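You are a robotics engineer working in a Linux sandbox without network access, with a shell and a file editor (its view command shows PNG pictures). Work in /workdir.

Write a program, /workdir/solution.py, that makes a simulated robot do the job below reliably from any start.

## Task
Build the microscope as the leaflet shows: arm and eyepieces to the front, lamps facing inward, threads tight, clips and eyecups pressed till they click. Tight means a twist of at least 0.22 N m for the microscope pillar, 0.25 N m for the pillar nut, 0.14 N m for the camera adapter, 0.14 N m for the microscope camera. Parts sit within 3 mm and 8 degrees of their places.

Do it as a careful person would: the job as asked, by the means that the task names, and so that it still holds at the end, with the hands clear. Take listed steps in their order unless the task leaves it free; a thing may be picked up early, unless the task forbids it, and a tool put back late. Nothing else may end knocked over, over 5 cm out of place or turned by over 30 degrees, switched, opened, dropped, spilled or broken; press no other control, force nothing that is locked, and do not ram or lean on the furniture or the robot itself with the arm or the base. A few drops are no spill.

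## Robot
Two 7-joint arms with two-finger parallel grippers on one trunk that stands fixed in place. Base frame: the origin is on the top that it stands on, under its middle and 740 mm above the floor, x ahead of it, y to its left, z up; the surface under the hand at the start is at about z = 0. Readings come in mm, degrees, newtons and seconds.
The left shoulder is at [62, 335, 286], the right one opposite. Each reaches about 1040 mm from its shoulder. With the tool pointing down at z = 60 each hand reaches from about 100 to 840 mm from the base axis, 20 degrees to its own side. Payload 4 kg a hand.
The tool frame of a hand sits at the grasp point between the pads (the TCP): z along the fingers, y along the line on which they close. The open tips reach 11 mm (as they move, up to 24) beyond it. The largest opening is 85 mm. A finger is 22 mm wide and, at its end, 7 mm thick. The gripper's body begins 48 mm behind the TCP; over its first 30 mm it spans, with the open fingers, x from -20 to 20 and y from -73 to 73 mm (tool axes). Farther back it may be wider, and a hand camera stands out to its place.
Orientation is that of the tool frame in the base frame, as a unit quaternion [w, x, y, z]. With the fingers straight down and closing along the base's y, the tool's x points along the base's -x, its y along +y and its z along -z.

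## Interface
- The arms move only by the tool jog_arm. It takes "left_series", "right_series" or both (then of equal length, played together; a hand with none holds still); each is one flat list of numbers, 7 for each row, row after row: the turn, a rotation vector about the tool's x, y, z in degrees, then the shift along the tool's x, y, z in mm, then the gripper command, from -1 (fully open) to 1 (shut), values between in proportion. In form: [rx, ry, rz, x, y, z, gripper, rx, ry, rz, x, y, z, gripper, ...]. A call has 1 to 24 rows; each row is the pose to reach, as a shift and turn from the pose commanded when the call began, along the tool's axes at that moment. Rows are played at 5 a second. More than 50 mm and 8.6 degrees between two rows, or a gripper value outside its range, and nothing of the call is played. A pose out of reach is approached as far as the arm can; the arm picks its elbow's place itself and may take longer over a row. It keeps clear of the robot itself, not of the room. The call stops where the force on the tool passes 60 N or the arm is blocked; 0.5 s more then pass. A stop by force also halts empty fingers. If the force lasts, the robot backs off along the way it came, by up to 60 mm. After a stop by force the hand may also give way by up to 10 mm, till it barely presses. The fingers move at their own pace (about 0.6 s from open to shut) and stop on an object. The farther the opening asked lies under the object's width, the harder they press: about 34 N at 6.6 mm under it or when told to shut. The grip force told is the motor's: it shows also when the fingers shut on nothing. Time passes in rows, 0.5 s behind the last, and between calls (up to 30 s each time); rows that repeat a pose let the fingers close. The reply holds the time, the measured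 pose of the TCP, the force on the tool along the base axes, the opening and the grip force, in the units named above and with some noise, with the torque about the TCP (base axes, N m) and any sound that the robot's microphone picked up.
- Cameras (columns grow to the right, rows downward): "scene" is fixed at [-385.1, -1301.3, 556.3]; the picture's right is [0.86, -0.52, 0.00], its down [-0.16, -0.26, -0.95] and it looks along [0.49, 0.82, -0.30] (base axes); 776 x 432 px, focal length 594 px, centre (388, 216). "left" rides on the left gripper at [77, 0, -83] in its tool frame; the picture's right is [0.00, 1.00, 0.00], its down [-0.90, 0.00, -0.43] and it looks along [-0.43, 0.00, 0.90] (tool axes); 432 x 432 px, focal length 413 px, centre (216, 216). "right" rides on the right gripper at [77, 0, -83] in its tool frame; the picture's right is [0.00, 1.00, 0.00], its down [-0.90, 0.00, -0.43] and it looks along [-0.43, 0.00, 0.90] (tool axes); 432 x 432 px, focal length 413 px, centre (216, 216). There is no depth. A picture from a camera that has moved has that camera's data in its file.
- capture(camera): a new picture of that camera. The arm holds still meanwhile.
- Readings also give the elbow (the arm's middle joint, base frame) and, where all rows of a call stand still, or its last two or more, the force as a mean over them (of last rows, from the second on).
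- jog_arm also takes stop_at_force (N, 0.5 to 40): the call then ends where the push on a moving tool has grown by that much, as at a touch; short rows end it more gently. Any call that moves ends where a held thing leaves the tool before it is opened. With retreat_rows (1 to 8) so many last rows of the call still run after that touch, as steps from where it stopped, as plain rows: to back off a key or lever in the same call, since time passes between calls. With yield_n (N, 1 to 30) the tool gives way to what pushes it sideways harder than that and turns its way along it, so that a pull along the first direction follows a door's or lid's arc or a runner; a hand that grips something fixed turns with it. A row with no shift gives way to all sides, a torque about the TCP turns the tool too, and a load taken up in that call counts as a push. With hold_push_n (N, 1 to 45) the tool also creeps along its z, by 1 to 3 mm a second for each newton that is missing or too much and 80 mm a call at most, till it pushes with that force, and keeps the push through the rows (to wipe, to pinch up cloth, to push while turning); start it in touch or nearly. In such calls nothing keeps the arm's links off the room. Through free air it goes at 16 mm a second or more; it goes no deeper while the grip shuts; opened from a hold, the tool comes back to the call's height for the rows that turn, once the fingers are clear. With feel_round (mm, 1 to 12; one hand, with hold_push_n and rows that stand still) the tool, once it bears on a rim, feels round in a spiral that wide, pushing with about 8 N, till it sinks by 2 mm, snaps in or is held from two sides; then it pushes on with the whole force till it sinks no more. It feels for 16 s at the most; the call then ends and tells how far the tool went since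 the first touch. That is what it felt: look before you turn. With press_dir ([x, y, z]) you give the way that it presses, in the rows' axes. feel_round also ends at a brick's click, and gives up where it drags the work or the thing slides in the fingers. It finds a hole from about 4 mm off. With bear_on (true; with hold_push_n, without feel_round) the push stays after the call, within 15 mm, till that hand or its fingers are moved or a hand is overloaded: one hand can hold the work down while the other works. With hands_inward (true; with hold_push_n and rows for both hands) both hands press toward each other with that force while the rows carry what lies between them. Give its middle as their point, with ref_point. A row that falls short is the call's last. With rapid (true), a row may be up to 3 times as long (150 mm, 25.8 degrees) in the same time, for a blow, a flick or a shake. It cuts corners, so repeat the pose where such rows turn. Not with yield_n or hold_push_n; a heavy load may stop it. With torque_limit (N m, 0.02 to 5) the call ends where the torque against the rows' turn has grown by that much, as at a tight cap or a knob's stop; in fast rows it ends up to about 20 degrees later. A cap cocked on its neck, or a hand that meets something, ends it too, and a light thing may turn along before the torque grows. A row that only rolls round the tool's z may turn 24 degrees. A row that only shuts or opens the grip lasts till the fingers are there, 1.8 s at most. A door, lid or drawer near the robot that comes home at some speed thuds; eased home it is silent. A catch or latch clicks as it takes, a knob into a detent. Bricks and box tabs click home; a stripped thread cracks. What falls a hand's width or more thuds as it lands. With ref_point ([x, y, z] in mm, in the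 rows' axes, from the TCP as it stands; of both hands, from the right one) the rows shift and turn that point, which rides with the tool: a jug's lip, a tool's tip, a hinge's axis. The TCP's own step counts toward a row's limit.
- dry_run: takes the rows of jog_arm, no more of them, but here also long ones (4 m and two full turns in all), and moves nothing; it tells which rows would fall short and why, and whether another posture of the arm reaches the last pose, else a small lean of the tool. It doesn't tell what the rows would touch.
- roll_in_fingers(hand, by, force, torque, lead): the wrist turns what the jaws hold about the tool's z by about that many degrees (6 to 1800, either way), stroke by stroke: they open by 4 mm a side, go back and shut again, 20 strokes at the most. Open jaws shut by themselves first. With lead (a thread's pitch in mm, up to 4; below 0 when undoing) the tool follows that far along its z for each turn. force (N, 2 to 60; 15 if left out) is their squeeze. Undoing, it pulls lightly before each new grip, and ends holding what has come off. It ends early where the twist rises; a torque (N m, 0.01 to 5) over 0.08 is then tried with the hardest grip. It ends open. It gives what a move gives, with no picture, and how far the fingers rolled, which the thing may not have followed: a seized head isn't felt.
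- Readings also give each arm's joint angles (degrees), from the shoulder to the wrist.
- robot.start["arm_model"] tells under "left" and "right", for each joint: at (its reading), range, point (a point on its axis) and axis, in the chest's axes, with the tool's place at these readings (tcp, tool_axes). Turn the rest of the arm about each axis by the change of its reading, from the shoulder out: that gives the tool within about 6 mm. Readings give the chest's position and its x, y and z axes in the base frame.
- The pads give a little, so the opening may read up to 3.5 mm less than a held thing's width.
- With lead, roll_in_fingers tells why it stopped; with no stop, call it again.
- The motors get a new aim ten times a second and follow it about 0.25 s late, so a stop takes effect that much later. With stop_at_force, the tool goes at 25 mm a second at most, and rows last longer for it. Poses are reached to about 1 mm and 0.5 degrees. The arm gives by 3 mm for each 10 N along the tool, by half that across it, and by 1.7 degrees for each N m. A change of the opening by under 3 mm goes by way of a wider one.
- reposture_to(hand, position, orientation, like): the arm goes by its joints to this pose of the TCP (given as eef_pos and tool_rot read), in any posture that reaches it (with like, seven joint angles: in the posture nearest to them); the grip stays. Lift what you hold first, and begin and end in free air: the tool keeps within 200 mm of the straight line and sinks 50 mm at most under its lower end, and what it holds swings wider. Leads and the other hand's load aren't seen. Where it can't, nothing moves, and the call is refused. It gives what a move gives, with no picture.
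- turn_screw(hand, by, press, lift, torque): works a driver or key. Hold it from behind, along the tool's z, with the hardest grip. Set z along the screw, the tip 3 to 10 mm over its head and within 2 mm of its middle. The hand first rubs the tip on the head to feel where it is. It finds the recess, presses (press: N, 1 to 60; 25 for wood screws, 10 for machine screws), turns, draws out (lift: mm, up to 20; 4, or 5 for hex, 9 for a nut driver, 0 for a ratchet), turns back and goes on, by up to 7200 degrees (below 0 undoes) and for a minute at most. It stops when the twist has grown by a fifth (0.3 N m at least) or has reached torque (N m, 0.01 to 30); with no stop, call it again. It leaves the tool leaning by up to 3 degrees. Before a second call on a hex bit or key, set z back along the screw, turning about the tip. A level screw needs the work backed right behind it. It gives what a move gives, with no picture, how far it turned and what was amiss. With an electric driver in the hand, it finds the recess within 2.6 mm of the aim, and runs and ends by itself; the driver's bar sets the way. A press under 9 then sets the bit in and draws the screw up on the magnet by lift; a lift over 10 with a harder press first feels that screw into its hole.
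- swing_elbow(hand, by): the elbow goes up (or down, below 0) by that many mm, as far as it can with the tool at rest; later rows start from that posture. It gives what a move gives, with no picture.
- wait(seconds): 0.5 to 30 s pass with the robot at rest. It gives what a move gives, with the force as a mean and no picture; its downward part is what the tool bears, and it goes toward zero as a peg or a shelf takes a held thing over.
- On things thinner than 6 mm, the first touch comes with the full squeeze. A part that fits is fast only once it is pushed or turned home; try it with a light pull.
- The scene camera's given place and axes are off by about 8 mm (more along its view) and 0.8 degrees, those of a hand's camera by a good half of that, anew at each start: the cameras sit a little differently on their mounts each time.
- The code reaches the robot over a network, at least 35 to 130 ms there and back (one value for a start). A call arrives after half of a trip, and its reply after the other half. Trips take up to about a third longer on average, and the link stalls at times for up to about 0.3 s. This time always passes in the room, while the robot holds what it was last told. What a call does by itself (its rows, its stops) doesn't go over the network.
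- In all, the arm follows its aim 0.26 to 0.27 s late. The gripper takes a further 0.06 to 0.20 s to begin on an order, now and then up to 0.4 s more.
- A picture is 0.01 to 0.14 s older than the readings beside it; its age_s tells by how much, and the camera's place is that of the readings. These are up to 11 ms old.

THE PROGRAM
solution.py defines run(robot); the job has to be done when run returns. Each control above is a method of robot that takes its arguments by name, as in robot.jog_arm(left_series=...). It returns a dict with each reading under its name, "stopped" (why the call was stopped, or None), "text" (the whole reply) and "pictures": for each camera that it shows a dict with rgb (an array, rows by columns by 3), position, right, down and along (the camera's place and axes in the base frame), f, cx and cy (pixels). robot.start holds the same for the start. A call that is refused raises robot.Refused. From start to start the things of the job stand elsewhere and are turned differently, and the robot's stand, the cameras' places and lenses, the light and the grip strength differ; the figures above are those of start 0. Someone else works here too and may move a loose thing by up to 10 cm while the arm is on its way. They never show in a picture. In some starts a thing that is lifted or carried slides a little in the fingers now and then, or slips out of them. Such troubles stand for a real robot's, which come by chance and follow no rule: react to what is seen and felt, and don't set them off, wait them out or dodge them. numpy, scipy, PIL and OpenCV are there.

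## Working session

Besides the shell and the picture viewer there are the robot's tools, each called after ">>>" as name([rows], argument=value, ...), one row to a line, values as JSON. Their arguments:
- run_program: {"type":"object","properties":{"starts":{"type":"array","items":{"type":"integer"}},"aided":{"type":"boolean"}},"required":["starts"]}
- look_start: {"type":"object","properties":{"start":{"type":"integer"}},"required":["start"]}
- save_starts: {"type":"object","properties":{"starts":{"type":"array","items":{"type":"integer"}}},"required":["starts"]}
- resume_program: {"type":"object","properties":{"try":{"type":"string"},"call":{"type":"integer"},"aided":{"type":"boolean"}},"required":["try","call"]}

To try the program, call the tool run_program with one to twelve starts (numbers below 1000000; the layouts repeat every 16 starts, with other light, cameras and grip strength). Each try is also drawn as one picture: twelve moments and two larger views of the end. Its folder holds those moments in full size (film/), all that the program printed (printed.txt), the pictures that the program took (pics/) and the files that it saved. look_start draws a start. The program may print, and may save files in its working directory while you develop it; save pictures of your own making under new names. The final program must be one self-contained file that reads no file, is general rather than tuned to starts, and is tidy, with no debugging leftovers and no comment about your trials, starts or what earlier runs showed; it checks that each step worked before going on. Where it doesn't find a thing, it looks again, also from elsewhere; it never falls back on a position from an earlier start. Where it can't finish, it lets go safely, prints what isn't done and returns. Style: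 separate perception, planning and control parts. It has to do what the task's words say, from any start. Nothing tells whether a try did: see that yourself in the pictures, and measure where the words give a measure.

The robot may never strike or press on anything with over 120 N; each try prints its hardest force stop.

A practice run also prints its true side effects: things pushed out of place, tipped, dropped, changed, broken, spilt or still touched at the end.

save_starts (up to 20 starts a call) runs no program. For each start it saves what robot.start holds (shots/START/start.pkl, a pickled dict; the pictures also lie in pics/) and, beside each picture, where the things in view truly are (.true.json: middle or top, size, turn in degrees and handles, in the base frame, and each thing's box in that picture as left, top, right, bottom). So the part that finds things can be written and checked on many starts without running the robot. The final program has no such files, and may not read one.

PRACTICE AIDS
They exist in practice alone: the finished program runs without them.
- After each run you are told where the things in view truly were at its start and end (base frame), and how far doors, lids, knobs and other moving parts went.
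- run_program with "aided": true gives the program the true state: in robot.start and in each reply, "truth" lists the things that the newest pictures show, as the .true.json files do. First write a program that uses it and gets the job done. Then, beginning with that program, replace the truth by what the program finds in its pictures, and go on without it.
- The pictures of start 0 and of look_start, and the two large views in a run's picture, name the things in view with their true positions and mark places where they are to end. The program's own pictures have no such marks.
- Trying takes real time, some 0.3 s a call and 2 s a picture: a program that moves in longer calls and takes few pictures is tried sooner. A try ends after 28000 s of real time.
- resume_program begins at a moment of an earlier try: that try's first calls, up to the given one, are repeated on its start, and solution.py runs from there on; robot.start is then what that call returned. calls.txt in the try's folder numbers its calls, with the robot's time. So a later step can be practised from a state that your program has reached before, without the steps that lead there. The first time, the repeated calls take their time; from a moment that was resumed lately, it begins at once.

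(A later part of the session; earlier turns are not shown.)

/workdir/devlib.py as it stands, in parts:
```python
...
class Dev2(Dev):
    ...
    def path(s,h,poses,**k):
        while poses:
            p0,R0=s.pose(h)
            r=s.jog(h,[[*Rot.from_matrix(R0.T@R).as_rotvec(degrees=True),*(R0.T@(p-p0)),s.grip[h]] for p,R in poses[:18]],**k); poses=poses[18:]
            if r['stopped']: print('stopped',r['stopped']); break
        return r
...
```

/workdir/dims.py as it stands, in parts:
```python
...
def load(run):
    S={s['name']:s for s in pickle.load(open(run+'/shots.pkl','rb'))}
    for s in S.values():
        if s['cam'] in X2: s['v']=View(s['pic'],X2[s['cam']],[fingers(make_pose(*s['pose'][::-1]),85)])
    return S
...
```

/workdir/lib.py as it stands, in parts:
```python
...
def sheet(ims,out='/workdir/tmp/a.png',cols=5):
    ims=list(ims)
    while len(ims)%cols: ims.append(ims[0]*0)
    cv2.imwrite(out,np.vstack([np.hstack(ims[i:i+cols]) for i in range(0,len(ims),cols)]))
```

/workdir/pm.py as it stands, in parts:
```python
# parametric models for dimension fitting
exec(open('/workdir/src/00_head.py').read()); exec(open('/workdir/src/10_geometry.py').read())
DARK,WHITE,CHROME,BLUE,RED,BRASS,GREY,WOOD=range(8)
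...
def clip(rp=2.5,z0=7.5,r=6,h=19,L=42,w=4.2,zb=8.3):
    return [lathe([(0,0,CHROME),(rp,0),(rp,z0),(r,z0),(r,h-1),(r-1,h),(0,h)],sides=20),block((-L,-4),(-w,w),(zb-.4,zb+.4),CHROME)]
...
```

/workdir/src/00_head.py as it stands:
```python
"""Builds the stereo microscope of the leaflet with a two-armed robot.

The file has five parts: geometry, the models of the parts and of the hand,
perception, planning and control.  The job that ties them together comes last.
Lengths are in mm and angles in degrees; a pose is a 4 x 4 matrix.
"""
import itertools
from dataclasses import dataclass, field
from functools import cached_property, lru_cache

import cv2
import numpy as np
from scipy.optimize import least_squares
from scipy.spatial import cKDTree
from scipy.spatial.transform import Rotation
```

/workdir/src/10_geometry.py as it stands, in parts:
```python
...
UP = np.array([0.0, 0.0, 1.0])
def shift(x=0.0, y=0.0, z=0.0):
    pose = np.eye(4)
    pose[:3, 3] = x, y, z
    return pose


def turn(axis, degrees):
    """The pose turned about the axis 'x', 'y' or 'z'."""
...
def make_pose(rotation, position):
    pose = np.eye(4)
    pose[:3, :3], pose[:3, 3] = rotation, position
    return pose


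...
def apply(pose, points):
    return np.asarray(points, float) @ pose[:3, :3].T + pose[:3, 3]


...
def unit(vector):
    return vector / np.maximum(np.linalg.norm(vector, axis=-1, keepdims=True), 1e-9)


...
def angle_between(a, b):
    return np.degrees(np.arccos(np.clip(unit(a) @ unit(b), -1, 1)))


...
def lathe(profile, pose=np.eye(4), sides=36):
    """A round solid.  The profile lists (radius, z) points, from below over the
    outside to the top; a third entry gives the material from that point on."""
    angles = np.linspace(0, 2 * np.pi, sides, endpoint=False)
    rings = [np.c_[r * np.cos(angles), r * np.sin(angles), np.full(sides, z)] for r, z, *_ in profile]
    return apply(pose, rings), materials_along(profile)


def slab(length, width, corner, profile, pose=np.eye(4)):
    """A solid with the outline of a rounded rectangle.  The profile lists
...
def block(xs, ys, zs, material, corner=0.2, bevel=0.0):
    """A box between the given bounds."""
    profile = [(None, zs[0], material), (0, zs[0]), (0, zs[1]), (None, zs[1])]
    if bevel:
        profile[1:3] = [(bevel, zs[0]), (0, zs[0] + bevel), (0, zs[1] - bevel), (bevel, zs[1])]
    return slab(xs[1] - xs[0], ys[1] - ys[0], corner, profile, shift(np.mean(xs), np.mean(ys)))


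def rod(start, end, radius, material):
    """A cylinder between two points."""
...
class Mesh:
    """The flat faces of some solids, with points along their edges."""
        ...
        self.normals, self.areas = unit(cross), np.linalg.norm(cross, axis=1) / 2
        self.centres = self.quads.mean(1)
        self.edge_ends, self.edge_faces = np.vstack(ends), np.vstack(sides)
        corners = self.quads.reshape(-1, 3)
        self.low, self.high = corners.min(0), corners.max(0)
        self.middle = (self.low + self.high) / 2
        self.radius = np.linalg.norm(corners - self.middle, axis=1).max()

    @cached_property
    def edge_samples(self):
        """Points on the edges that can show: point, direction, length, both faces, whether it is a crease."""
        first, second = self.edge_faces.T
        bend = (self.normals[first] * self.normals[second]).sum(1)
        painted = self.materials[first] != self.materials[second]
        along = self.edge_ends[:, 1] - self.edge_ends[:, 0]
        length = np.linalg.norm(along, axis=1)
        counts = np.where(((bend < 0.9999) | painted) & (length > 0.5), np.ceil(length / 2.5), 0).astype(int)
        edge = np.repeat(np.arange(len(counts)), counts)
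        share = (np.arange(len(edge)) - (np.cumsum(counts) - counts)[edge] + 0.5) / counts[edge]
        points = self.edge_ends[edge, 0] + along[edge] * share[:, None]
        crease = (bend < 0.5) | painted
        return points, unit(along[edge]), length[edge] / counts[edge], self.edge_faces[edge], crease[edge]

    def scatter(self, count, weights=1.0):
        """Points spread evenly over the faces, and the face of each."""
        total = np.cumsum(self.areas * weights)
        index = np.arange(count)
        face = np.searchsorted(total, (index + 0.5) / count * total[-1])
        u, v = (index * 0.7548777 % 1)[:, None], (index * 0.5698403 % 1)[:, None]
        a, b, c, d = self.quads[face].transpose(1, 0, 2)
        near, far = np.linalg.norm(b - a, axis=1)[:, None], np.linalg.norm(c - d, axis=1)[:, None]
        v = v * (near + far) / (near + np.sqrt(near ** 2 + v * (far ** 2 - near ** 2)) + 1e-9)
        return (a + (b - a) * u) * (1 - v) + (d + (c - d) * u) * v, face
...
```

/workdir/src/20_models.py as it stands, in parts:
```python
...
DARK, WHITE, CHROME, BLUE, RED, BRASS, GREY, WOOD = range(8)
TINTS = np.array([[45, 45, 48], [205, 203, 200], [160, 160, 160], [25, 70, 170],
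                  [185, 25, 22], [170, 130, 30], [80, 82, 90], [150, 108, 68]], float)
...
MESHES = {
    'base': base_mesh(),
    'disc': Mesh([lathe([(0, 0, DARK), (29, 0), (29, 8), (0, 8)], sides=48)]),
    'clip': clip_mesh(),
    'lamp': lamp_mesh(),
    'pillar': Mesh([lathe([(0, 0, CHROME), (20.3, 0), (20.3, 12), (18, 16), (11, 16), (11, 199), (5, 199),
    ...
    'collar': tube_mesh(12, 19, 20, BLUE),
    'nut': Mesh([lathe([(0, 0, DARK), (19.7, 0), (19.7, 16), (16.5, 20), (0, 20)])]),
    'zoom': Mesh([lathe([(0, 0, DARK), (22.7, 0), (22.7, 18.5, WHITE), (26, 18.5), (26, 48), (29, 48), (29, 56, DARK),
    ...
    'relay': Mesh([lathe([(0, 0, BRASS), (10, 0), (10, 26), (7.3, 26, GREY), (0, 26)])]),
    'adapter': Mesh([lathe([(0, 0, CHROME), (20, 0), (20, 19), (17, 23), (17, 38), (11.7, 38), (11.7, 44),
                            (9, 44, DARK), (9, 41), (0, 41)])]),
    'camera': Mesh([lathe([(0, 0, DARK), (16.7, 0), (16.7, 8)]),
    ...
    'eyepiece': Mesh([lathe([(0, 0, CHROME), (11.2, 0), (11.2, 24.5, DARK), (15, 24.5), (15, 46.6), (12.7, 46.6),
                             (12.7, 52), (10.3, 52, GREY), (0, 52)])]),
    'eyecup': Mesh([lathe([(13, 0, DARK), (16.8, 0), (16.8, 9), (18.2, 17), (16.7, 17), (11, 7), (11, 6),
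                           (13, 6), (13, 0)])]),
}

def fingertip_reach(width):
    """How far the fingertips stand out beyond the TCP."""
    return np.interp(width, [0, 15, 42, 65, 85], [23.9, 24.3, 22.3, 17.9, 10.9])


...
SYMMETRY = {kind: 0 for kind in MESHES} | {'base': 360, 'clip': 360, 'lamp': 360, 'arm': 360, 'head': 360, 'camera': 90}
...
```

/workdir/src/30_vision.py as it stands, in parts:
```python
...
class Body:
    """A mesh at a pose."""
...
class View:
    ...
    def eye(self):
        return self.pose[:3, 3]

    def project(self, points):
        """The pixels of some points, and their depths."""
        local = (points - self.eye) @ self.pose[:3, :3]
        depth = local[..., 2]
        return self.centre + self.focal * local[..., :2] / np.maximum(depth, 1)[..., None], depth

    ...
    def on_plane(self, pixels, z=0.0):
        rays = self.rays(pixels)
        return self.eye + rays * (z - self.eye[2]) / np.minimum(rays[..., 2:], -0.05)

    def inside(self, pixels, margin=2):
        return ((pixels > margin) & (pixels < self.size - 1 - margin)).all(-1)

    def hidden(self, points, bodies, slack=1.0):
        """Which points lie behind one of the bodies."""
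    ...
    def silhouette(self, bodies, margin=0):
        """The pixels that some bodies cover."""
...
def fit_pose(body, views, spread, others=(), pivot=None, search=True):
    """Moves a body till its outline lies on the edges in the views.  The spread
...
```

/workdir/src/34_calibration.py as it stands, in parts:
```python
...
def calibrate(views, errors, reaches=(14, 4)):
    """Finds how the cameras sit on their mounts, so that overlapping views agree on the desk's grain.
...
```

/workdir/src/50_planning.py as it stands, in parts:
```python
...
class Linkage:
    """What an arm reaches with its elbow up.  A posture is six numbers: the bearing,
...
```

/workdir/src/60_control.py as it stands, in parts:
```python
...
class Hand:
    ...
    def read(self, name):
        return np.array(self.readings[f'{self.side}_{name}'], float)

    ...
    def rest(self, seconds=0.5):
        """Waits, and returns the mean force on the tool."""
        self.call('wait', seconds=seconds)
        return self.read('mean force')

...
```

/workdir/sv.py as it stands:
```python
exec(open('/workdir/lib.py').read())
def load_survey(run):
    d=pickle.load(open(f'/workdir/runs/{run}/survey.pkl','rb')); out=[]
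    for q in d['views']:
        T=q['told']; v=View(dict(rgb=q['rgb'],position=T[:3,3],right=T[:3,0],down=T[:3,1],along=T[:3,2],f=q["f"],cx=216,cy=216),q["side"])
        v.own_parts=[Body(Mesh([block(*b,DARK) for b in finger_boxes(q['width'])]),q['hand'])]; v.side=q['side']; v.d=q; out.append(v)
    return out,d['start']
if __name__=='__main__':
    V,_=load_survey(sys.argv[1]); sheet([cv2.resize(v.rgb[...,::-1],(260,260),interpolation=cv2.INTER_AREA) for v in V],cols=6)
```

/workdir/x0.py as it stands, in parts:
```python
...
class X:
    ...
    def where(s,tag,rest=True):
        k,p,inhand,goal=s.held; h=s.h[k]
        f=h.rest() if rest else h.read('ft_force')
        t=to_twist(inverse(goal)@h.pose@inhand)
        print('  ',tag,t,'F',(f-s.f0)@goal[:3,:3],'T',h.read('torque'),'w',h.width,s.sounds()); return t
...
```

View /workdir/tmp/a.png

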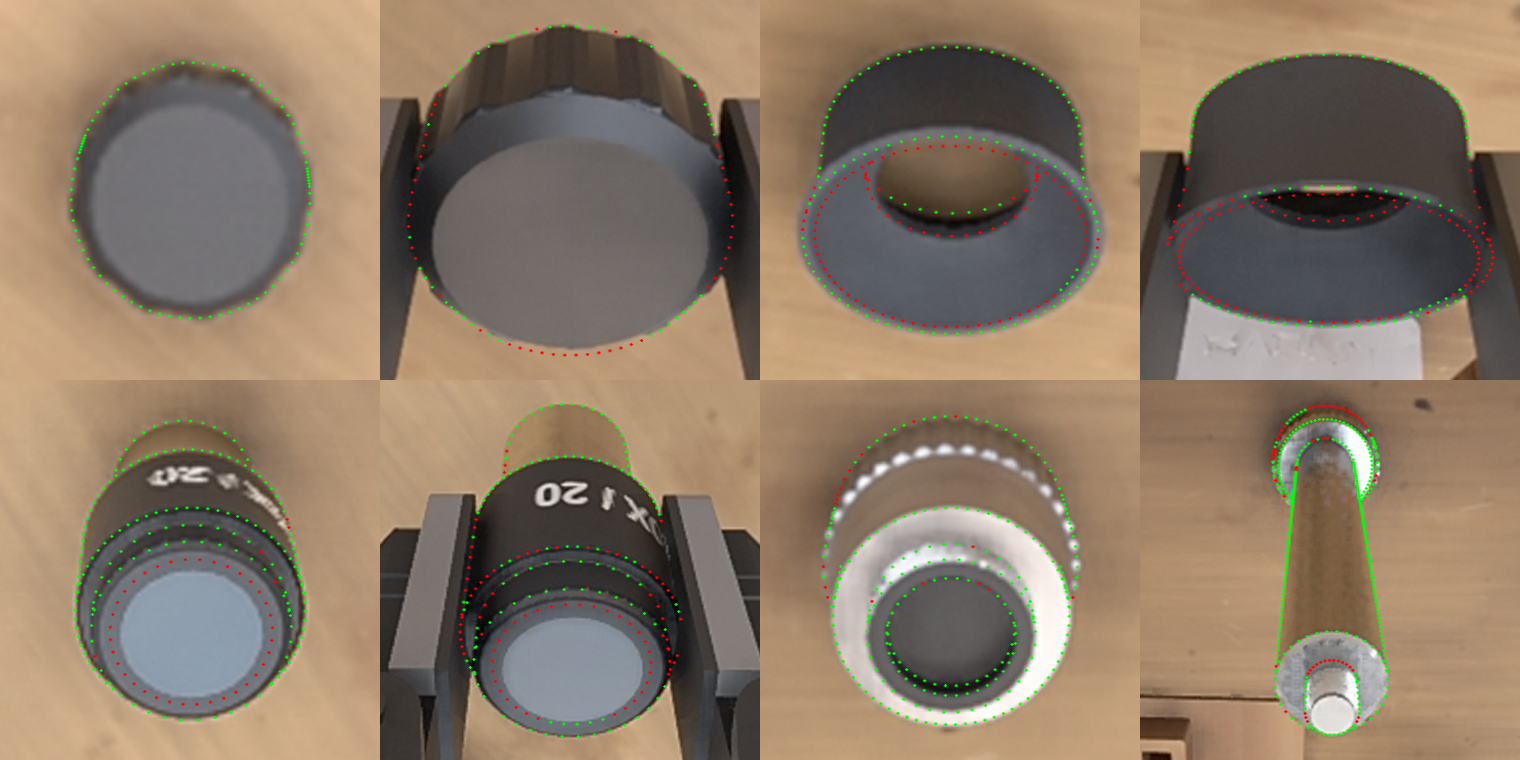

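```bash
cd /workdir && python3 - <<'E'
s=open('src/20_models.py').read()
s=s.replace("(19.7, 0), (19.7, 16), (16.5, 20), (0, 20)]","(19.7, 0), (19.7, 15.6), (15.3, 20, GREY), (0, 20)]")
s=s.replace("""(16.8, 9), (18.2, 17), (16.7, 17), (11, 7), (11, 6),
                           (13, 6), (13, 0)""","""(16.8, 9), (18.5, 17), (17.4, 17), (10.2, 7), (10.2, 5.6),
                           (13, 5.6), (13, 0)""")
s=s.replace("(12.7, 52), (10.3, 52, GREY)","(12.7, 52), (9.2, 52, GREY)")
s=s.replace("""(11.7, 38), (11.7, 44),
                            (9, 44, DARK), (9, 41), (0, 41)""","""(11.7, 38, DARK), (11.7, 44),
                            (9, 44), (9, 41), (0, 41)""")
s=s.replace('''

def fingertip_reach''','''

# Things that stay where they are.  A rack's frame lies under the first thing that it holds.
LAMP_RACK = Mesh([block((-20, 64), (-22.5, 92.5), (0, 3), WOOD, 3),
                  *(slab(26, 26, 1, [(0, 3, WOOD), (0, 24), (6.3, 24), (6.3, 3), (None, 3)], shift(y=y)) for y in (0, 70))])
PEDESTAL = Mesh([lathe([(47, 0, WHITE), (47, 290), (35, 330), (0, 340)], sides=20)])
MAST = Mesh([lathe([(38, 0, GREY), (38, 90), (0, 90)], sides=16), rod((0, 0, 60), (-260, 0, 620), 24, GREY)])


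def fingertip_reach''',1)
open('src/20_models.py','w').write(s)
s=open('src/10_geometry.py').read()
s=s.rstrip('\n')+'''

    @cached_property
    def mass_centre(self):
        triangles = np.vstack([self.quads[:, :3], self.quads[:, [0, 2, 3]]]) - self.middle
        volumes = np.linalg.det(triangles)
        return self.middle + volumes @ triangles.sum(1) / 4 / volumes.sum()

    def toppled(self, down):
        """The pose in which it comes to rest on the plane z = 0, if set down with that direction downward."""
        planes = ConvexHull(self.quads.reshape(-1, 3) - self.mass_centre).equations
        for _ in range(8):
            plane = planes[np.argmax(planes[:, :3] @ down / -planes[:, 3])]
            down = plane[:3]
        rotation = Rotation.align_vectors([-UP], [down])[0].as_matrix()
        return make_pose(rotation, -plane[3] * UP - rotation @ self.mass_centre)
'''
open('src/10_geometry.py','w').write(s)
s=open('src/00_head.py').read()
s=s.replace("from scipy.optimize import least_squares\n","").replace("import cKDTree","import ConvexHull, cKDTree")
open('src/00_head.py','w').write(s)
E
cat > src/36_finding.py <<'E'


@dataclass(eq=False)
class Part(Body):
    kind: str
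    quality: float = 0.0

    @property
    def middle(self):
        return apply(self.pose, self.mesh.middle)

    @property
    def cloud(self):
        return apply(self.pose, self.mesh.cloud)

    @property
    def lean(self):
        return angle_between(self.pose[:3, 2], UP)


def usual_poses(kind):
    """How a part stands when it is laid out: in its rack or on the desk."""
    return [{'disc': shift(z=12), 'clip': shift(z=7), 'lamp': shift(z=3.3) @ turn('y', 3)}.get(kind, np.eye(4))]


@lru_cache(maxsize=None)
def fallen_poses(kind):
    """The other ways in which a part may lie."""
    mesh, poses = MESHES[kind], usual_poses(kind)
    sideways = [(1, 0, 0)] if SYMMETRY[kind] < 360 else [(1, 0, 0), (-1, 0, 0), (0, 1, 0), (0, -1, 0)]
    for down in [(0, 0, -1), *sideways, (0, 0, 1)]:
        pose = mesh.toppled(np.array(down, float))
        pose = shift(-pose[0, 3], -pose[1, 3], 1.5 if kind in ('clip', 'lamp') else 0) @ pose
        if all(angle_between(pose[2, :3], known[2, :3]) > 5 or abs(pose[2, 3] - known[2, 3]) > 3 for known in poses):
            poses.append(pose)
    return poses[1:]


class Volume:
    """What some views show at each point of a grid over the desk: the mean likeness to each material,
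    and in the last plane whether any of them sees the bare desk through that point."""

    CELL, LAYER, LAYERS = 3.0, 5.0, 44

    def __init__(self, views, low, high, fixtures):
        self.low = np.array(low, float)
        self.shape = tuple(np.ceil((high - self.low)[::-1] / self.CELL).astype(int))
        self.planes = np.zeros((self.LAYERS, len(TINTS) + 1, *self.shape), np.uint8)
        images = []
        for view in views:
            seen = ~view.silhouette(view.own_parts + fixtures, 2)[..., None]
            likeness = np.dstack([view.likeness[..., :WOOD], np.ones_like(seen), view.likeness[..., WOOD]])
            images.append((likeness * seen * 255).astype(np.uint8))
        for layer, planes in enumerate(self.planes):
            total, clear = np.zeros((*self.shape, WOOD + 1), np.uint16), planes[-1]
            for view, image in zip(views, images):
                window, values = self.slice_of(view, image, layer * self.LAYER)
                if values is not None:
                    total[window] += values[..., :-1]
                    clear[window] = np.maximum(clear[window], values[..., -1])
            planes[:WOOD] = (total[..., :-1] * (255 / np.maximum(total[..., -1:], 330, dtype=np.float32))).transpose(2, 0, 1)

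    def slice_of(self, view, image, z):
        """The window of the grid that a view covers at a height, and what its image holds there."""
        corners = view.on_plane([[0, 0], [0, 1], [1, 0], [1, 1]] * view.size, z)[:, :2]
        cells = np.clip((corners - self.low) / self.CELL, 0, self.shape[::-1]).astype(int)
        (left, top), (right, bottom) = cells.min(0), cells.max(0)
        if left == right or top == bottom or view.eye[2] < z + 40:
            return None, None
        origin = np.r_[self.low + self.CELL * np.array([left, top]), z]
        lens = np.array([[view.focal, 0, view.centre[0]], [0, view.focal, view.centre[1]], [0, 0, 1]])
        warp = lens @ view.pose[:3, :3].T @ np.c_[self.CELL * np.eye(3)[:, :2], origin - view.eye]
        values = cv2.warpPerspective(image, warp, (int(right - left), int(bottom - top)),
                                     flags=cv2.INTER_LINEAR | cv2.WARP_INVERSE_MAP)
        return np.s_[top:bottom, left:right], values

    def mean_over(self, points, channels):
        """For each place of the grid, the mean of the given planes at points that lie so far from it."""
        cells = np.rint(points / [self.CELL, self.CELL, self.LAYER]).astype(int)
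        rows, columns = self.shape
        total = np.zeros(self.shape, np.uint16)
        for (u, v, layer), channel in zip(cells, channels):
            if abs(u) < columns and abs(v) < rows and layer < self.LAYERS:
                total[max(-v, 0):rows - max(v, 0), max(-u, 0):columns - max(u, 0)] += \
                    self.planes[layer, channel, max(v, 0):rows - max(-v, 0), max(u, 0):columns - max(-u, 0)]
        return total * np.float32(1 / 255 / len(points))

    def candidates(self, kind, rest, count):
        """The likeliest poses of a part that lies as in the given pose, with their scores."""
        mesh = MESHES[kind]
        tops, materials, shell = probes(mesh, rest)
        period = SYMMETRY[kind] if rest[2, 2] ** 2 > 0.99 else 360
        yaws = np.linspace(0, period, int(np.radians(period) * np.abs(tops[:, :2]).max() / 8) + 1, endpoint=False)
        best, best_yaw = np.zeros(self.shape, np.float32), np.zeros(self.shape)
        for yaw in yaws:
            turned = turn('z', yaw)
            score = self.mean_over(apply(turned, tops), materials) * self.mean_over(apply(turned, shell), [-1] * len(shell))
            best_yaw[score > best] = yaw
            best = np.maximum(best, score)
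        found = []
        for _ in range(count):
            _, score, _, (u, v) = cv2.minMaxLoc(best)
            found.append((score, shift(*self.low + self.CELL * np.array([u, v])) @ turn('z', best_yaw[v, u]) @ rest))
            cv2.circle(best, (u, v), 5, 0, -1)
        return found


def probes(mesh, pose):
    """Points on the top of a solid with their materials, and points in the air closely round it."""
    points, faces = mesh.scatter(1500)
    points, normals = apply(pose, points), mesh.normals[faces] @ pose[:3, :3].T
    order = np.argsort(-points[:, 2])
    tops = order[np.unique(np.floor(points[order, :2] / 2.5), axis=0, return_index=True)[1]]
    tops = tops[normals[tops, 2] > -0.1]
    above = cKDTree(points[tops, :2]).query_ball_point(points[tops, :2], 2.5)
    tops = tops[[points[tops[near], 2].max() < points[top, 2] + 6 for top, near in zip(tops, above)]]
    shell = points + 5.5 * normals
    rim = cKDTree(points[:, :2]).query(shell[:, :2])[0] > 3.5
    shell = shell[(cKDTree(points).query(shell)[0] > 4.5) & (shell[:, 2] > 0) & (rim | (normals[:, 2] > 0.5))]
    tops = thinned(tops, 70)
    return points[tops], mesh.materials[faces[tops]], thinned(shell, 70)


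def thinned(items, count):
    return items[np.random.default_rng(0).permutation(len(items))[:count]]


def colour_match(body, views, others=()):
    """The share of a body's surface that has the right colour in the views."""
    points, faces = body.mesh.scatter(400)
    points, normals = apply(body.pose, points), body.mesh.normals[faces] @ body.pose[:3, :3].T
    right, total = 0.0, 1e-6
    for view in views:
        pixels, _ = view.project(points)
        weights = (unit(view.eye - points) * normals).sum(1) * view.inside(pixels)
        shown = np.flatnonzero(weights > 0.2)
        shown = shown[~view.hidden(points[shown], [body, *others, *view.own_parts])]
        materials = body.mesh.materials[faces[shown]]
        likeness = view.likeness[tuple(np.rint(pixels[shown]).astype(int).T[::-1])]
        match = likeness[np.arange(len(shown)), materials]
        mirrored = np.where(materials == CHROME, likeness[:, WOOD] * (normals[shown, 2] < 0.6), 0)
        right += weights[shown] @ np.maximum(match, mirrored)
        total += weights[shown].sum()
    return right / total


def views_of(point, views, count):
    """The views that show a point best."""
    def worth(view):
        pixel, depth = view.project(point)
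        return depth * (1 + (np.abs(pixel - view.centre).max() / view.centre[0]) ** 4)
    return sorted((view for view in views if view.inside(view.project(point)[0], 8) and view.project(point)[1] > 60
                   and not view.hidden(point[None], view.own_parts)[0]), key=worth)[:count]


def examine(kind, pose, views, others):
    """Fits a part near a pose and judges how well it explains the views."""
    part = Part(MESHES[kind], pose, kind)
    views = views_of(part.middle, views, 4)
    if views:
        near = [other for other in others if np.linalg.norm(other.pose[:2, 3] - pose[:2, 3]) < 220]
        turning = 250 / part.mesh.radius if SYMMETRY[kind] or part.lean % 180 > 5 else 0
        loose = kind in ('clip', 'lamp')
        fit = fit_pose(part, views, [2.5, 2.5, 1.5 * loose, 2 * loose, 2 * loose, turning], near)
        part.pose = fit.pose
        part.quality = fit.support * colour_match(part, views, near)
        part.info = (fit.support, len(views))  # DEBUG
    return part
E
cat > t3.py <<'E'
exec(open('/workdir/sv.py').read().split("if __name__")[0])
import json,os
NAMES={'microscope base':'base','stage disc':'disc','stage clip':'clip','side lamp':'lamp','microscope pillar':'pillar','riser sleeve':'sleeve','focus arm':'arm','pillar collar':'collar','pillar nut':'nut','zoom body':'zoom','viewing head':'head','relay lens':'relay','camera adapter':'adapter','microscope camera':'camera','eyepiece':'eyepiece','eyecup':'eyecup'}
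def truth(n):
    out=[]
    for f in glob.glob(f'/workdir/shots/{n%16}/pics/*.true.json'):
        T=json.load(open(f)); T=T['things'] if isinstance(T,dict) else T
        for t in T:
            e=(NAMES.get(t['name'],t['name']),tuple(t['centre']))
            if e not in out: out.append(e)
    return out
def calibrated(r):
    V,s=load_survey(r); f=f'/workdir/tmp/cal_{r}.pkl'
    if not os.path.exists(f): calibrate(V,{'left':np.eye(4),'right':np.eye(4)}); pickle.dump([v.pose for v in V],open(f,'wb'))
    for v,p in zip(V,pickle.load(open(f,'rb'))): v.pose=p
    return V,s
def fixtures(s): return [Body(PEDESTAL,shift(*Linkage(s,k).shoulder[:2])) for k in('left','right')]+[Body(MAST,np.eye(4))]
if __name__=='__main__':
  for r in sys.argv[1:]:
    V,s=calibrated(r); T=truth(int(r.split('start')[1])); t=time.time(); fx=fixtures(s)
    vol=Volume(V,(-60,-1000),np.array((740,460)),fx); print('vol',time.time()-t)
    for k in MESHES:
        t=time.time(); C=vol.candidates(k,usual_poses(k)[0],4); t1=time.time()-t; o=[]
        for sc,p in C:
            q=examine(k,p,V,fx); near=min(T,key=lambda e:np.linalg.norm(q.middle[:2]-e[1][:2])); d=np.linalg.norm(q.middle[:2]-near[1][:2])
            o.append('%.2f/%.2f/%.2f %s'%(sc,q.info[0],q.quality,(('OK%.1f'%d if near[0]==k else near[0]) if d<25 else '(%d,%d)'%tuple(q.middle[:2]))))
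        print('%-8s %.1f %.1f'%(k,t1,time.time()-t-t1),' | '.join(o))
E
python3 t3.py 027_start29 027_start16
```

```text
1261 [ 3.38  3.34 -1.87  0.03 -0.7   0.39 -0.38 -1.06 -4.77 -0.16  0.76 -0.27] 0.14670550493336187 0.17557596389150942
1313 [ 3.43  3.4  -1.84  0.04 -0.71  0.39 -0.38 -1.05 -4.71 -0.15  0.75 -0.27] 0.13636037911510265 0.1794291224406196
vol 3.36387038230896
base     0.7 0.7 0.39/0.08/0.04 (237,-565) | 0.39/0.09/0.05 (80,-589) | 0.37/0.11/0.05 (249,-546) | 0.37/0.74/0.72 OK1.0
disc     0.0 0.3 0.46/0.89/0.82 OK0.7 | 0.38/0.26/0.20 OK8.6 | 0.36/0.23/0.11 (274,136) | 0.36/0.13/0.08 OK16.4
clip     0.2 0.2 0.74/0.31/0.25 (257,169) | 0.72/0.37/0.30 (260,187) | 0.72/0.35/0.29 (256,202) | 0.72/0.37/0.31 (257,269)
lamp     0.2 0.3 0.55/0.73/0.50 OK1.1 | 0.55/0.15/0.08 (57,27) | 0.52/0.11/0.07 (-35,65) | 0.50/0.15/0.09 disc
pillar   0.0 0.3 0.67/0.66/0.64 OK0.6 | 0.53/0.19/0.17 (277,233) | 0.53/0.16/0.14 (279,298) | 0.53/0.19/0.17 (274,264)
sleeve   0.0 0.2 0.64/0.03/0.01 (9,-138) | 0.62/0.03/0.01 (9,-117) | 0.59/0.04/0.01 (10,199) | 0.58/0.04/0.01 (16,-224)
arm      0.8 0.6 0.52/0.72/0.63 OK0.9 | 0.41/0.08/0.05 (103,-610) | 0.41/0.07/0.04 (112,-620) | 0.40/0.09/0.05 (112,-638)
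collar   0.0 0.2 0.44/0.79/0.62 OK0.6 | 0.27/0.19/0.06 (363,347) | 0.23/0.19/0.04 (403,443) | 0.22/0.24/0.07 (348,354)
nut      0.0 0.2 0.67/0.30/0.19 (334,-783) | 0.67/0.78/0.67 OK0.9 | 0.66/0.30/0.19 (396,-811) | 0.55/0.17/0.11 (279,129)
zoom     0.0 0.5 0.65/0.76/0.57 OK1.1 | 0.58/0.09/0.03 (144,-701) | 0.57/0.08/0.05 (258,-562) | 0.57/0.08/0.05 (263,-580)
head     0.3 0.7 0.49/0.78/0.72 OK0.8 | 0.40/0.17/0.08 (474,-394) | 0.36/0.32/0.16 (461,-723) | 0.33/0.13/0.07 (265,-579)
relay    0.0 0.2 0.37/0.81/0.48 OK0.6 | 0.32/0.23/0.08 eyepiece | 0.30/0.28/0.11 (410,-169) | 0.29/0.16/0.05 (389,-809)
adapter  0.0 0.4 0.69/0.74/0.64 (459,-783) | 0.60/0.20/0.17 (271,372) | 0.59/0.28/0.23 (260,345) | 0.56/0.22/0.18 (257,367)
camera   0.0 0.3 0.44/0.26/0.13 disc | 0.43/0.79/0.62 (108,-754) | 0.40/0.19/0.10 disc | 0.39/0.23/0.12 (279,364)
eyepiece 0.0 0.3 0.70/0.72/0.50 OK1.1 | 0.67/0.71/0.46 OK0.2 | 0.60/0.22/0.19 (457,-644) | 0.54/0.20/0.14 (398,-662)
eyecup   0.0 0.2 0.77/0.58/0.52 (332,-783) | 0.71/0.63/0.59 (397,-813) | 0.50/0.07/0.03 (63,24) | 0.42/0.16/0.07 (254,360)
990 [ 0.29  2.84  0.6   0.08 -0.11 -0.28  5.23  1.3   0.84  0.33  0.55  0.22] 0.1287057349321919 0.18894742399680045
1062 [ 0.34  2.87  0.65  0.08 -0.11 -0.27  5.2   1.26  0.9   0.32  0.55  0.21] 0.12863469484340334 0.19665208141918866
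vol 2.733424425125122
base     0.7 0.8 0.39/0.09/0.03 (424,-266) | 0.39/0.10/0.04 (425,-243) | 0.38/0.08/0.04 (411,-189) | 0.38/0.07/0.04 (308,-100)
disc     0.0 0.2 0.39/0.07/0.04 (31,-609) | 0.39/0.09/0.04 (26,-583) | 0.39/0.08/0.03 (37,-595) | 0.38/0.04/0.02 (8,-554)
clip     0.3 0.2 0.62/0.42/0.22 (383,74) | 0.61/0.31/0.16 pillar | 0.60/0.41/0.30 (324,60) | 0.59/0.41/0.34 (327,35)
lamp     0.2 0.3 0.54/0.12/0.07 (55,28) | 0.53/0.63/0.44 (359,208) | 0.52/0.04/0.02 (-17,102) | 0.52/0.04/0.01 (-17,94)
pillar   0.0 0.3 0.68/0.54/0.51 OK0.5 | 0.54/0.27/0.22 adapter | 0.45/0.19/0.15 (388,-370) | 0.42/0.20/0.13 OK17.4
sleeve   0.0 0.2 0.60/0.07/0.02 (7,-93) | 0.60/0.04/0.01 (11,203) | 0.56/0.02/0.01 (7,-234) | 0.55/0.04/0.01 (-17,204)
arm      0.8 0.8 0.60/0.74/0.64 OK0.4 | 0.43/0.15/0.09 head | 0.40/0.37/0.22 OK6.7 | 0.39/0.13/0.08 (393,-243)
collar   0.0 0.3 0.47/0.84/0.46 (206,-20) | 0.22/0.07/0.02 (422,-827) | 0.21/0.10/0.03 (293,-734) | 0.21/0.07/0.02 (174,-692)
nut      0.0 0.2 0.70/0.26/0.18 eyecup | 0.70/0.61/0.50 OK0.5 | 0.67/0.27/0.18 (389,-370) | 0.52/0.09/0.04 (29,-604)
zoom     0.0 0.4 0.50/0.07/0.04 (315,-196) | 0.49/0.06/0.04 (452,-177) | 0.49/0.10/0.05 (657,-486) | 0.48/0.12/0.06 (566,-486)
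head     0.4 0.7 0.51/0.71/0.65 OK1.1 | 0.40/0.16/0.08 (423,37) | 0.38/0.12/0.05 (49,-138) | 0.37/0.11/0.05 OK21.5
relay    0.0 0.2 0.31/0.28/0.11 lamp | 0.30/0.13/0.04 eyecup | 0.29/0.13/0.05 (382,-368) | 0.29/0.18/0.06 (390,203)
adapter  0.0 0.3 0.66/0.20/0.16 nut | 0.64/0.60/0.48 OK0.4 | 0.54/0.19/0.16 (353,-237) | 0.51/0.25/0.15 eyecup
camera   0.1 0.3 0.43/0.21/0.08 disc | 0.40/0.66/0.41 OK0.9 | 0.39/0.16/0.06 disc | 0.37/0.13/0.05 nut
eyepiece 0.0 0.3 0.68/0.56/0.40 OK0.4 | 0.66/0.61/0.44 (132,-259) | 0.61/0.16/0.13 nut | 0.57/0.17/0.12 disc
eyecup   0.0 0.2 0.79/0.56/0.53 OK0.8 | 0.75/0.61/0.57 (390,-372) | 0.51/0.08/0.04 (31,-604) | 0.50/0.10/0.05 (30,-585)
```

```bash
cd /workdir && python3 - <<'E'
s=open('src/36_finding.py').read()
s=s.replace("""            score = self.mean_over(apply(turned, tops), materials) * self.mean_over(apply(turned, shell), [-1] * len(shell))
""","""            score = (self.mean_over(apply(turned, tops), materials) * self.mean_over(apply(turned, shell)) ** 2
                     * (1 - self.mean_over(apply(turned, core))))
""").replace("tops, materials, shell = probes(mesh, rest)","tops, materials, shell = probes(mesh, rest)\n        core = tops[:30] * np.c_[np.ones((30, 2)), np.linspace(0.6, 1, 30)][:len(tops)]")
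s=s.replace("def mean_over(self, points, channels):","def mean_over(self, points, channels=itertools.repeat(-1)):")
s=s.replace("""    rim = cKDTree(points[:, :2]).query(shell[:, :2])[0] > 3.5
    shell = shell[(cKDTree(points).query(shell)[0] > 4.5) & (shell[:, 2] > 0) & (rim | (normals[:, 2] > 0.5))]
""","""    outside = ConvexHull(points[:, :2]).equations @ np.c_[shell[:, :2], np.ones(len(shell))].T
    shell = shell[(outside.max(0) > 3.5) & (shell[:, 2] > 0)]
""")
open('src/36_finding.py','w').write(s)
E
sed -i 's/usual_poses(k)\[0\],4)/usual_poses(k)[0],5)/' t3.py; python3 t3.py 027_start29 027_start16 027_start21 027_start25 | grep -v "^[0-9]" | sed 's/\/0\.[0-9]*\//\//g' | cut -c1-150
```

```text
vol 5.381600618362427
base     1.0 1.2 0.83/0.71 OK1.0 | 0.48/0.23 OK23.1 | 0.47/0.22 OK16.8 | 0.45/0.38 (204,-558) | 0.44/0.19 OK12.2
disc     0.0 0.3 0.81/0.82 OK0.8 | 0.28/0.12 (106,-753) | 0.26/0.11 OK10.6 | 0.22/0.11 (272,140) | 0.21/0.10 OK11.4
clip     0.3 0.3 0.74/0.44 lamp | 0.63/0.27 (618,75) | 0.55/0.83 OK1.3 | 0.52/0.22 (509,-385) | 0.52/0.30 (425,-712)
lamp     0.3 0.3 0.41/0.09 (462,-647) | 0.40/0.16 (280,372) | 0.40/0.10 (402,-674) | 0.40/0.17 (271,372) | 0.38/0.14 disc
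pillar   0.0 0.4 0.33/0.20 zoom | 0.33/0.64 OK0.6 | 0.24/0.11 (620,60) | 0.23/0.17 (275,319) | 0.22/0.21 (291,236)
sleeve   0.0 0.2 0.37/0.01 (6,211) | 0.34/0.01 (3,-135) | 0.33/0.01 (3,-118) | 0.32/0.01 (5,226) | 0.32/0.00 (4,-244)
arm      1.1 0.6 0.49/0.63 OK0.9 | 0.29/0.13 (612,-488) | 0.28/0.06 (116,-610) | 0.28/0.18 (576,-810) | 0.28/0.12 (590,-508)
collar   0.0 0.2 0.74/0.62 OK0.6 | 0.11/0.07 (366,355) | 0.10/0.04 (372,374) | 0.09/0.06 (354,368) | 0.08/0.07 (349,353)
nut      0.0 0.3 0.83/0.67 OK0.9 | 0.59/0.19 (334,-783) | 0.58/0.19 (396,-811) | 0.42/0.12 (281,129) | 0.37/0.09 (280,374)
zoom     0.0 0.8 0.62/0.57 OK1.1 | 0.23/0.11 (484,-384) | 0.21/0.12 OK10.6 | 0.21/0.12 head | 0.20/0.09 (484,-364)
head     0.6 1.0 0.63/0.72 OK0.8 | 0.39/0.15 OK11.1 | 0.31/0.10 OK4.7 | 0.30/0.08 OK2.1 | 0.26/0.16 (583,-498)
relay    0.0 0.3 0.28/0.08 eyepiece | 0.25/0.48 OK0.6 | 0.24/0.07 eyepiece | 0.23/0.06 (283,380) | 0.23/0.15 (458,-785)
adapter  0.0 0.4 0.47/0.15 (279,372) | 0.46/0.64 (459,-783) | 0.40/0.20 (283,133) | 0.31/0.21 (268,314) | 0.31/0.17 (283,159)
camera   0.1 0.4 0.54/0.61 (108,-754) | 0.41/0.13 disc | 0.37/0.12 (279,364) | 0.30/0.10 (275,143) | 0.22/0.06 zoom
eyepiece 0.0 0.4 0.55/0.50 OK1.1 | 0.45/0.46 OK0.2 | 0.44/0.12 sleeve | 0.40/0.16 (463,-784) | 0.37/0.19 (457,-644)
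eyecup   0.0 0.3 0.77/0.52 (332,-783) | 0.76/0.59 (397,-813) | 0.53/0.25 nut | 0.28/0.18 disc | 0.25/0.11 (279,129)
vol 4.489973306655884
base     0.9 1.0 0.86/0.68 OK0.5 | 0.50/0.17 OK12.4 | 0.47/0.17 OK22.3 | 0.44/0.12 OK20.6 | 0.43/0.34 (340,-109)
disc     0.0 0.3 0.63/0.58 OK0.4 | 0.22/0.09 camera | 0.22/0.07 nut | 0.20/0.07 nut | 0.19/0.11 OK10.2
clip     0.3 0.3 0.65/0.31 (404,199) | 0.64/0.79 OK0.5 | 0.62/0.79 OK0.9 | 0.56/0.28 (433,22) | 0.55/0.30 lamp
lamp     0.3 0.3 0.45/0.18 (358,-240) | 0.37/0.08 (59,0) | 0.36/0.13 (359,-302) | 0.35/0.07 sleeve | 0.35/0.06 sleeve
pillar   0.0 0.3 0.25/0.22 adapter | 0.22/0.15 (388,-370) | 0.21/0.51 OK0.6 | 0.20/0.18 (406,-294) | 0.19/0.18 nut
sleeve   0.0 0.3 0.33/0.01 (8,218) | 0.33/0.02 (3,-90) | 0.32/0.01 (5,-496) | 0.31/0.01 (2,-482) | 0.31/0.00 (3,-234)
arm      1.1 1.1 0.65/0.64 OK0.4 | 0.33/0.25 OK6.6 | 0.33/0.22 OK6.7 | 0.30/0.07 (317,-128) | 0.29/0.16 (578,-406)
collar   0.0 0.3 0.58/0.46 (206,-20) | 0.09/0.08 (307,-801) | 0.09/0.05 (444,-885) | 0.09/0.07 (124,-893) | 0.08/0.05 (171,-899)
nut      0.0 0.3 0.83/0.50 OK0.5 | 0.58/0.18 (392,-370) | 0.52/0.18 eyecup | 0.40/0.14 disc | 0.34/0.13 disc
zoom     0.0 0.6 0.30/0.09 (441,48) | 0.24/0.07 (306,-178) | 0.21/0.54 OK0.6 | 0.21/0.10 head | 0.21/0.08 (396,-291)
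head     0.5 1.0 0.70/0.65 OK1.1 | 0.35/0.11 OK16.2 | 0.34/0.10 OK5.0 | 0.29/0.07 OK3.6 | 0.26/0.07 OK23.3
relay    0.0 0.4 0.33/0.05 (133,-259) | 0.32/0.05 eyepiece | 0.18/0.11 lamp | 0.17/0.11 (436,10) | 0.17/0.13 (454,215)
adapter  0.0 0.5 0.62/0.48 OK0.4 | 0.36/0.24 nut | 0.31/0.22 (442,20) | 0.25/0.17 (133,-256) | 0.23/0.15 (362,-236)
camera   0.1 0.4 0.47/0.41 OK0.9 | 0.29/0.09 disc | 0.18/0.08 OK16.1 | 0.16/0.04 (453,25) | 0.16/0.10 OK14.9
eyepiece 0.0 0.3 0.60/0.44 (132,-259) | 0.57/0.40 OK0.4 | 0.42/0.15 nut | 0.37/0.14 (357,-236) | 0.32/0.05 sleeve
eyecup   0.0 0.3 0.84/0.53 OK0.8 | 0.82/0.57 (390,-372) | 0.75/0.26 nut | 0.27/0.11 disc | 0.17/0.04 (-15,-541)
vol 3.602374315261841
base     0.8 1.0 0.89/0.69 OK0.4 | 0.50/0.19 OK20.9 | 0.46/0.19 OK16.1 | 0.46/0.35 (305,-352) | 0.42/0.18 OK16.0
disc     0.0 0.4 0.63/0.54 OK1.1 | 0.25/0.12 (274,295) | 0.23/0.09 (162,-347) | 0.23/0.11 (280,294) | 0.23/0.07 (42,-603)
clip     0.4 0.3 0.72/0.76 OK1.0 | 0.63/0.66 OK3.2 | 0.57/0.20 (389,-174) | 0.57/0.14 (668,-659) | 0.56/0.35 (599,223)
lamp     0.3 0.4 0.39/0.12 (357,-513) | 0.39/0.17 (424,-517) | 0.38/0.17 (272,284) | 0.35/0.07 (59,0) | 0.31/0.15 (279,284)
pillar   0.0 0.3 0.25/0.16 zoom | 0.23/0.13 (274,288) | 0.22/0.19 (604,232) | 0.22/0.13 (418,-527) | 0.21/0.56 OK1.0
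sleeve   0.0 0.3 0.37/0.38 OK0.4 | 0.35/0.00 (6,223) | 0.34/0.01 (3,-135) | 0.33/0.01 (2,-226) | 0.33/0.01 (3,-117)
arm      1.0 0.9 0.73/0.62 OK0.7 | 0.31/0.22 OK9.3 | 0.30/0.21 OK7.4 | 0.30/0.15 (542,-604) | 0.30/0.04 (411,-345)
collar   0.0 0.2 0.62/0.63 OK0.5 | 0.08/0.03 (436,-835) | 0.08/0.03 OK13.7 | 0.07/0.09 (688,-844) | 0.07/0.07 (456,-838)
nut      0.0 0.3 0.86/0.50 (159,-357) | 0.54/0.19 (296,-621) | 0.54/0.19 (411,-640) | 0.48/0.14 (276,284) | 0.36/0.12 disc
zoom     0.0 0.6 0.57/0.55 OK0.5 | 0.24/0.12 (445,-198) | 0.23/0.04 (416,-291) | 0.23/0.06 OK19.5 | 0.21/0.10 head
head     0.5 1.0 0.70/0.68 OK1.3 | 0.37/0.10 OK15.5 | 0.36/0.10 OK4.4 | 0.28/0.07 OK5.0 | 0.26/0.24 OK2.5
relay    0.0 0.3 0.32/0.06 eyepiece | 0.31/0.05 eyepiece | 0.19/0.08 adapter | 0.18/0.08 (435,-242) | 0.17/0.05 (277,361)
adapter  0.0 0.4 0.48/0.52 OK0.4 | 0.43/0.16 (281,284) | 0.39/0.17 (268,374) | 0.36/0.17 (269,353) | 0.31/0.12 (276,335)
camera   0.1 0.4 0.49/0.47 (44,-605) | 0.36/0.09 disc | 0.31/0.09 (273,295) | 0.25/0.08 (280,284) | 0.24/0.05 zoom
eyepiece 0.0 0.4 0.54/0.41 OK0.6 | 0.47/0.41 OK0.5 | 0.35/0.15 adapter | 0.30/0.12 (360,-519) | 0.26/0.16 (425,-513)
eyecup   0.0 0.4 0.85/0.28 (161,-358) | 0.84/0.55 (408,-640) | 0.79/0.47 (294,-620) | 0.30/0.11 disc | 0.27/0.12 (277,282)
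vol 3.0893826484680176
base     0.8 1.0 0.81/0.72 OK1.0 | 0.49/0.24 OK22.6 | 0.46/0.23 OK17.4 | 0.46/0.39 (191,-171) | 0.41/0.15 OK18.7
disc     0.0 0.3 0.64/0.61 OK0.9 | 0.30/0.13 (437,-546) | 0.25/0.09 (269,432) | 0.20/0.06 nut | 0.19/0.09 OK10.1
clip     0.3 0.4 0.75/0.34 lamp | 0.73/0.85 OK0.9 | 0.73/0.37 lamp | 0.61/0.82 OK0.8 | 0.54/0.21 (373,-38)
lamp     0.3 0.3 0.42/0.13 (321,-362) | 0.42/0.15 (276,423) | 0.36/0.17 (345,-419) | 0.36/0.07 (60,0) | 0.34/0.17 (278,431)
pillar   0.0 0.4 0.35/0.22 (497,-470) | 0.25/0.20 (275,432) | 0.22/0.23 nut | 0.21/0.23 zoom | 0.18/0.19 (272,-493)
sleeve   0.0 0.3 0.38/0.37 OK0.8 | 0.35/0.01 (2,-132) | 0.34/0.01 (3,-150) | 0.33/0.01 (3,-117) | 0.32/0.01 (3,-91)
arm      1.2 0.9 0.52/0.60 OK0.6 | 0.31/0.60 OK0.6 | 0.29/0.07 (182,-218) | 0.28/0.12 (604,-196) | 0.28/0.24 OK5.7
collar   0.0 0.3 0.70/0.59 OK0.9 | 0.10/0.12 (307,-901) | 0.09/0.08 (310,-951) | 0.09/0.07 (446,-689) | 0.08/0.12 (93,-880)
nut      0.0 0.3 0.86/0.66 OK1.0 | 0.60/0.21 (495,-472) | 0.46/0.20 (277,-496) | 0.43/0.16 disc | 0.39/0.16 disc
zoom     0.0 0.6 0.56/0.57 OK0.9 | 0.26/0.11 (435,-55) | 0.22/0.07 OK21.2 | 0.22/0.13 head | 0.21/0.22 (562,-184)
head     0.5 1.0 0.74/0.72 OK0.3 | 0.35/0.12 OK14.9 | 0.29/0.08 OK9.8 | 0.27/0.10 OK1.1 | 0.26/0.05 (432,-50)
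relay    0.0 0.3 0.32/0.08 eyepiece | 0.28/0.46 OK0.8 | 0.26/0.08 eyepiece | 0.21/0.11 lamp | 0.17/0.11 lamp
adapter  0.0 0.4 0.36/0.14 (283,423) | 0.33/0.63 (337,-540) | 0.28/0.25 nut | 0.27/0.20 (439,-85) | 0.23/0.19 zoom
camera   0.1 0.3 0.56/0.58 (439,-544) | 0.29/0.10 disc | 0.24/0.07 zoom | 0.23/0.12 (280,435) | 0.18/0.08 disc
eyepiece 0.0 0.4 0.55/0.49 OK0.9 | 0.49/0.45 OK1.2 | 0.34/0.15 (339,-546) | 0.30/0.13 nut | 0.26/0.08 (63,-8)
eyecup   0.0 0.3 0.85/0.57 (497,-472) | 0.80/0.62 (275,-495) | 0.70/0.26 nut | 0.29/0.12 disc | 0.21/0.10 disc
```

```bash
cd /workdir && cat > t4.py <<'E'
exec(open('/workdir/t3.py').read().split("if __name__")[0])
ims=[]
for r,items in (('027_start21',(('relay',267,-490),('sleeve',300,-542),('pillar',588,-51),('eyepiece',227,-553))),('027_start16',(('relay',169,-416),('sleeve',636,32),('zoom',63,-160),('lamp',359,208)))):
    V,s=calibrated(r)
    for k,x,y in items:
        p=np.array([x,y,MESHES[k].middle[2]]); v=views_of(p,V,2)[-1]; c,d=v.project(p); size=190; kk=size/2/((MESHES[k].radius+12)*v.focal/d)
        M=np.array([[kk,0,size/2-kk*c[0]],[0,kk,size/2-kk*c[1]]]); W=lambda im:cv2.warpAffine(im,M,(size,size),flags=cv2.INTER_NEAREST)
        L=(v.likeness*255).astype(np.uint8)
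        ims+=[W(v.rgb[...,::-1].copy()),W(np.dstack([L[...,DARK],L[...,WOOD]//2,L[...,BRASS]])),W(np.dstack([L[...,GREY],L[...,CHROME],L[...,WHITE]]))]
        if k=='relay': print([np.round(h[int(c[1])-8:int(c[1])+9:2,int(c[0])],2) for h in v.hues])
sheet(ims,cols=6)
E
python3 t4.py
```

```text
Traceback (most recent call last):
  File "/workdir/t4.py", line 1, in <module>
    exec(open('/workdir/t3.py').read().split("if __name__")[0])
    ~~~~^^^^^^^^^^^^^^^^^^^^^^^^^^^^^^^^^^^^^^^^^^^^^^^^^^^^^^^
  File "<string>", line 1
    exec(open('/workdir/sv.py').read().split("
                                             ^
SyntaxError: unterminated string literal (detected at line 1)
```

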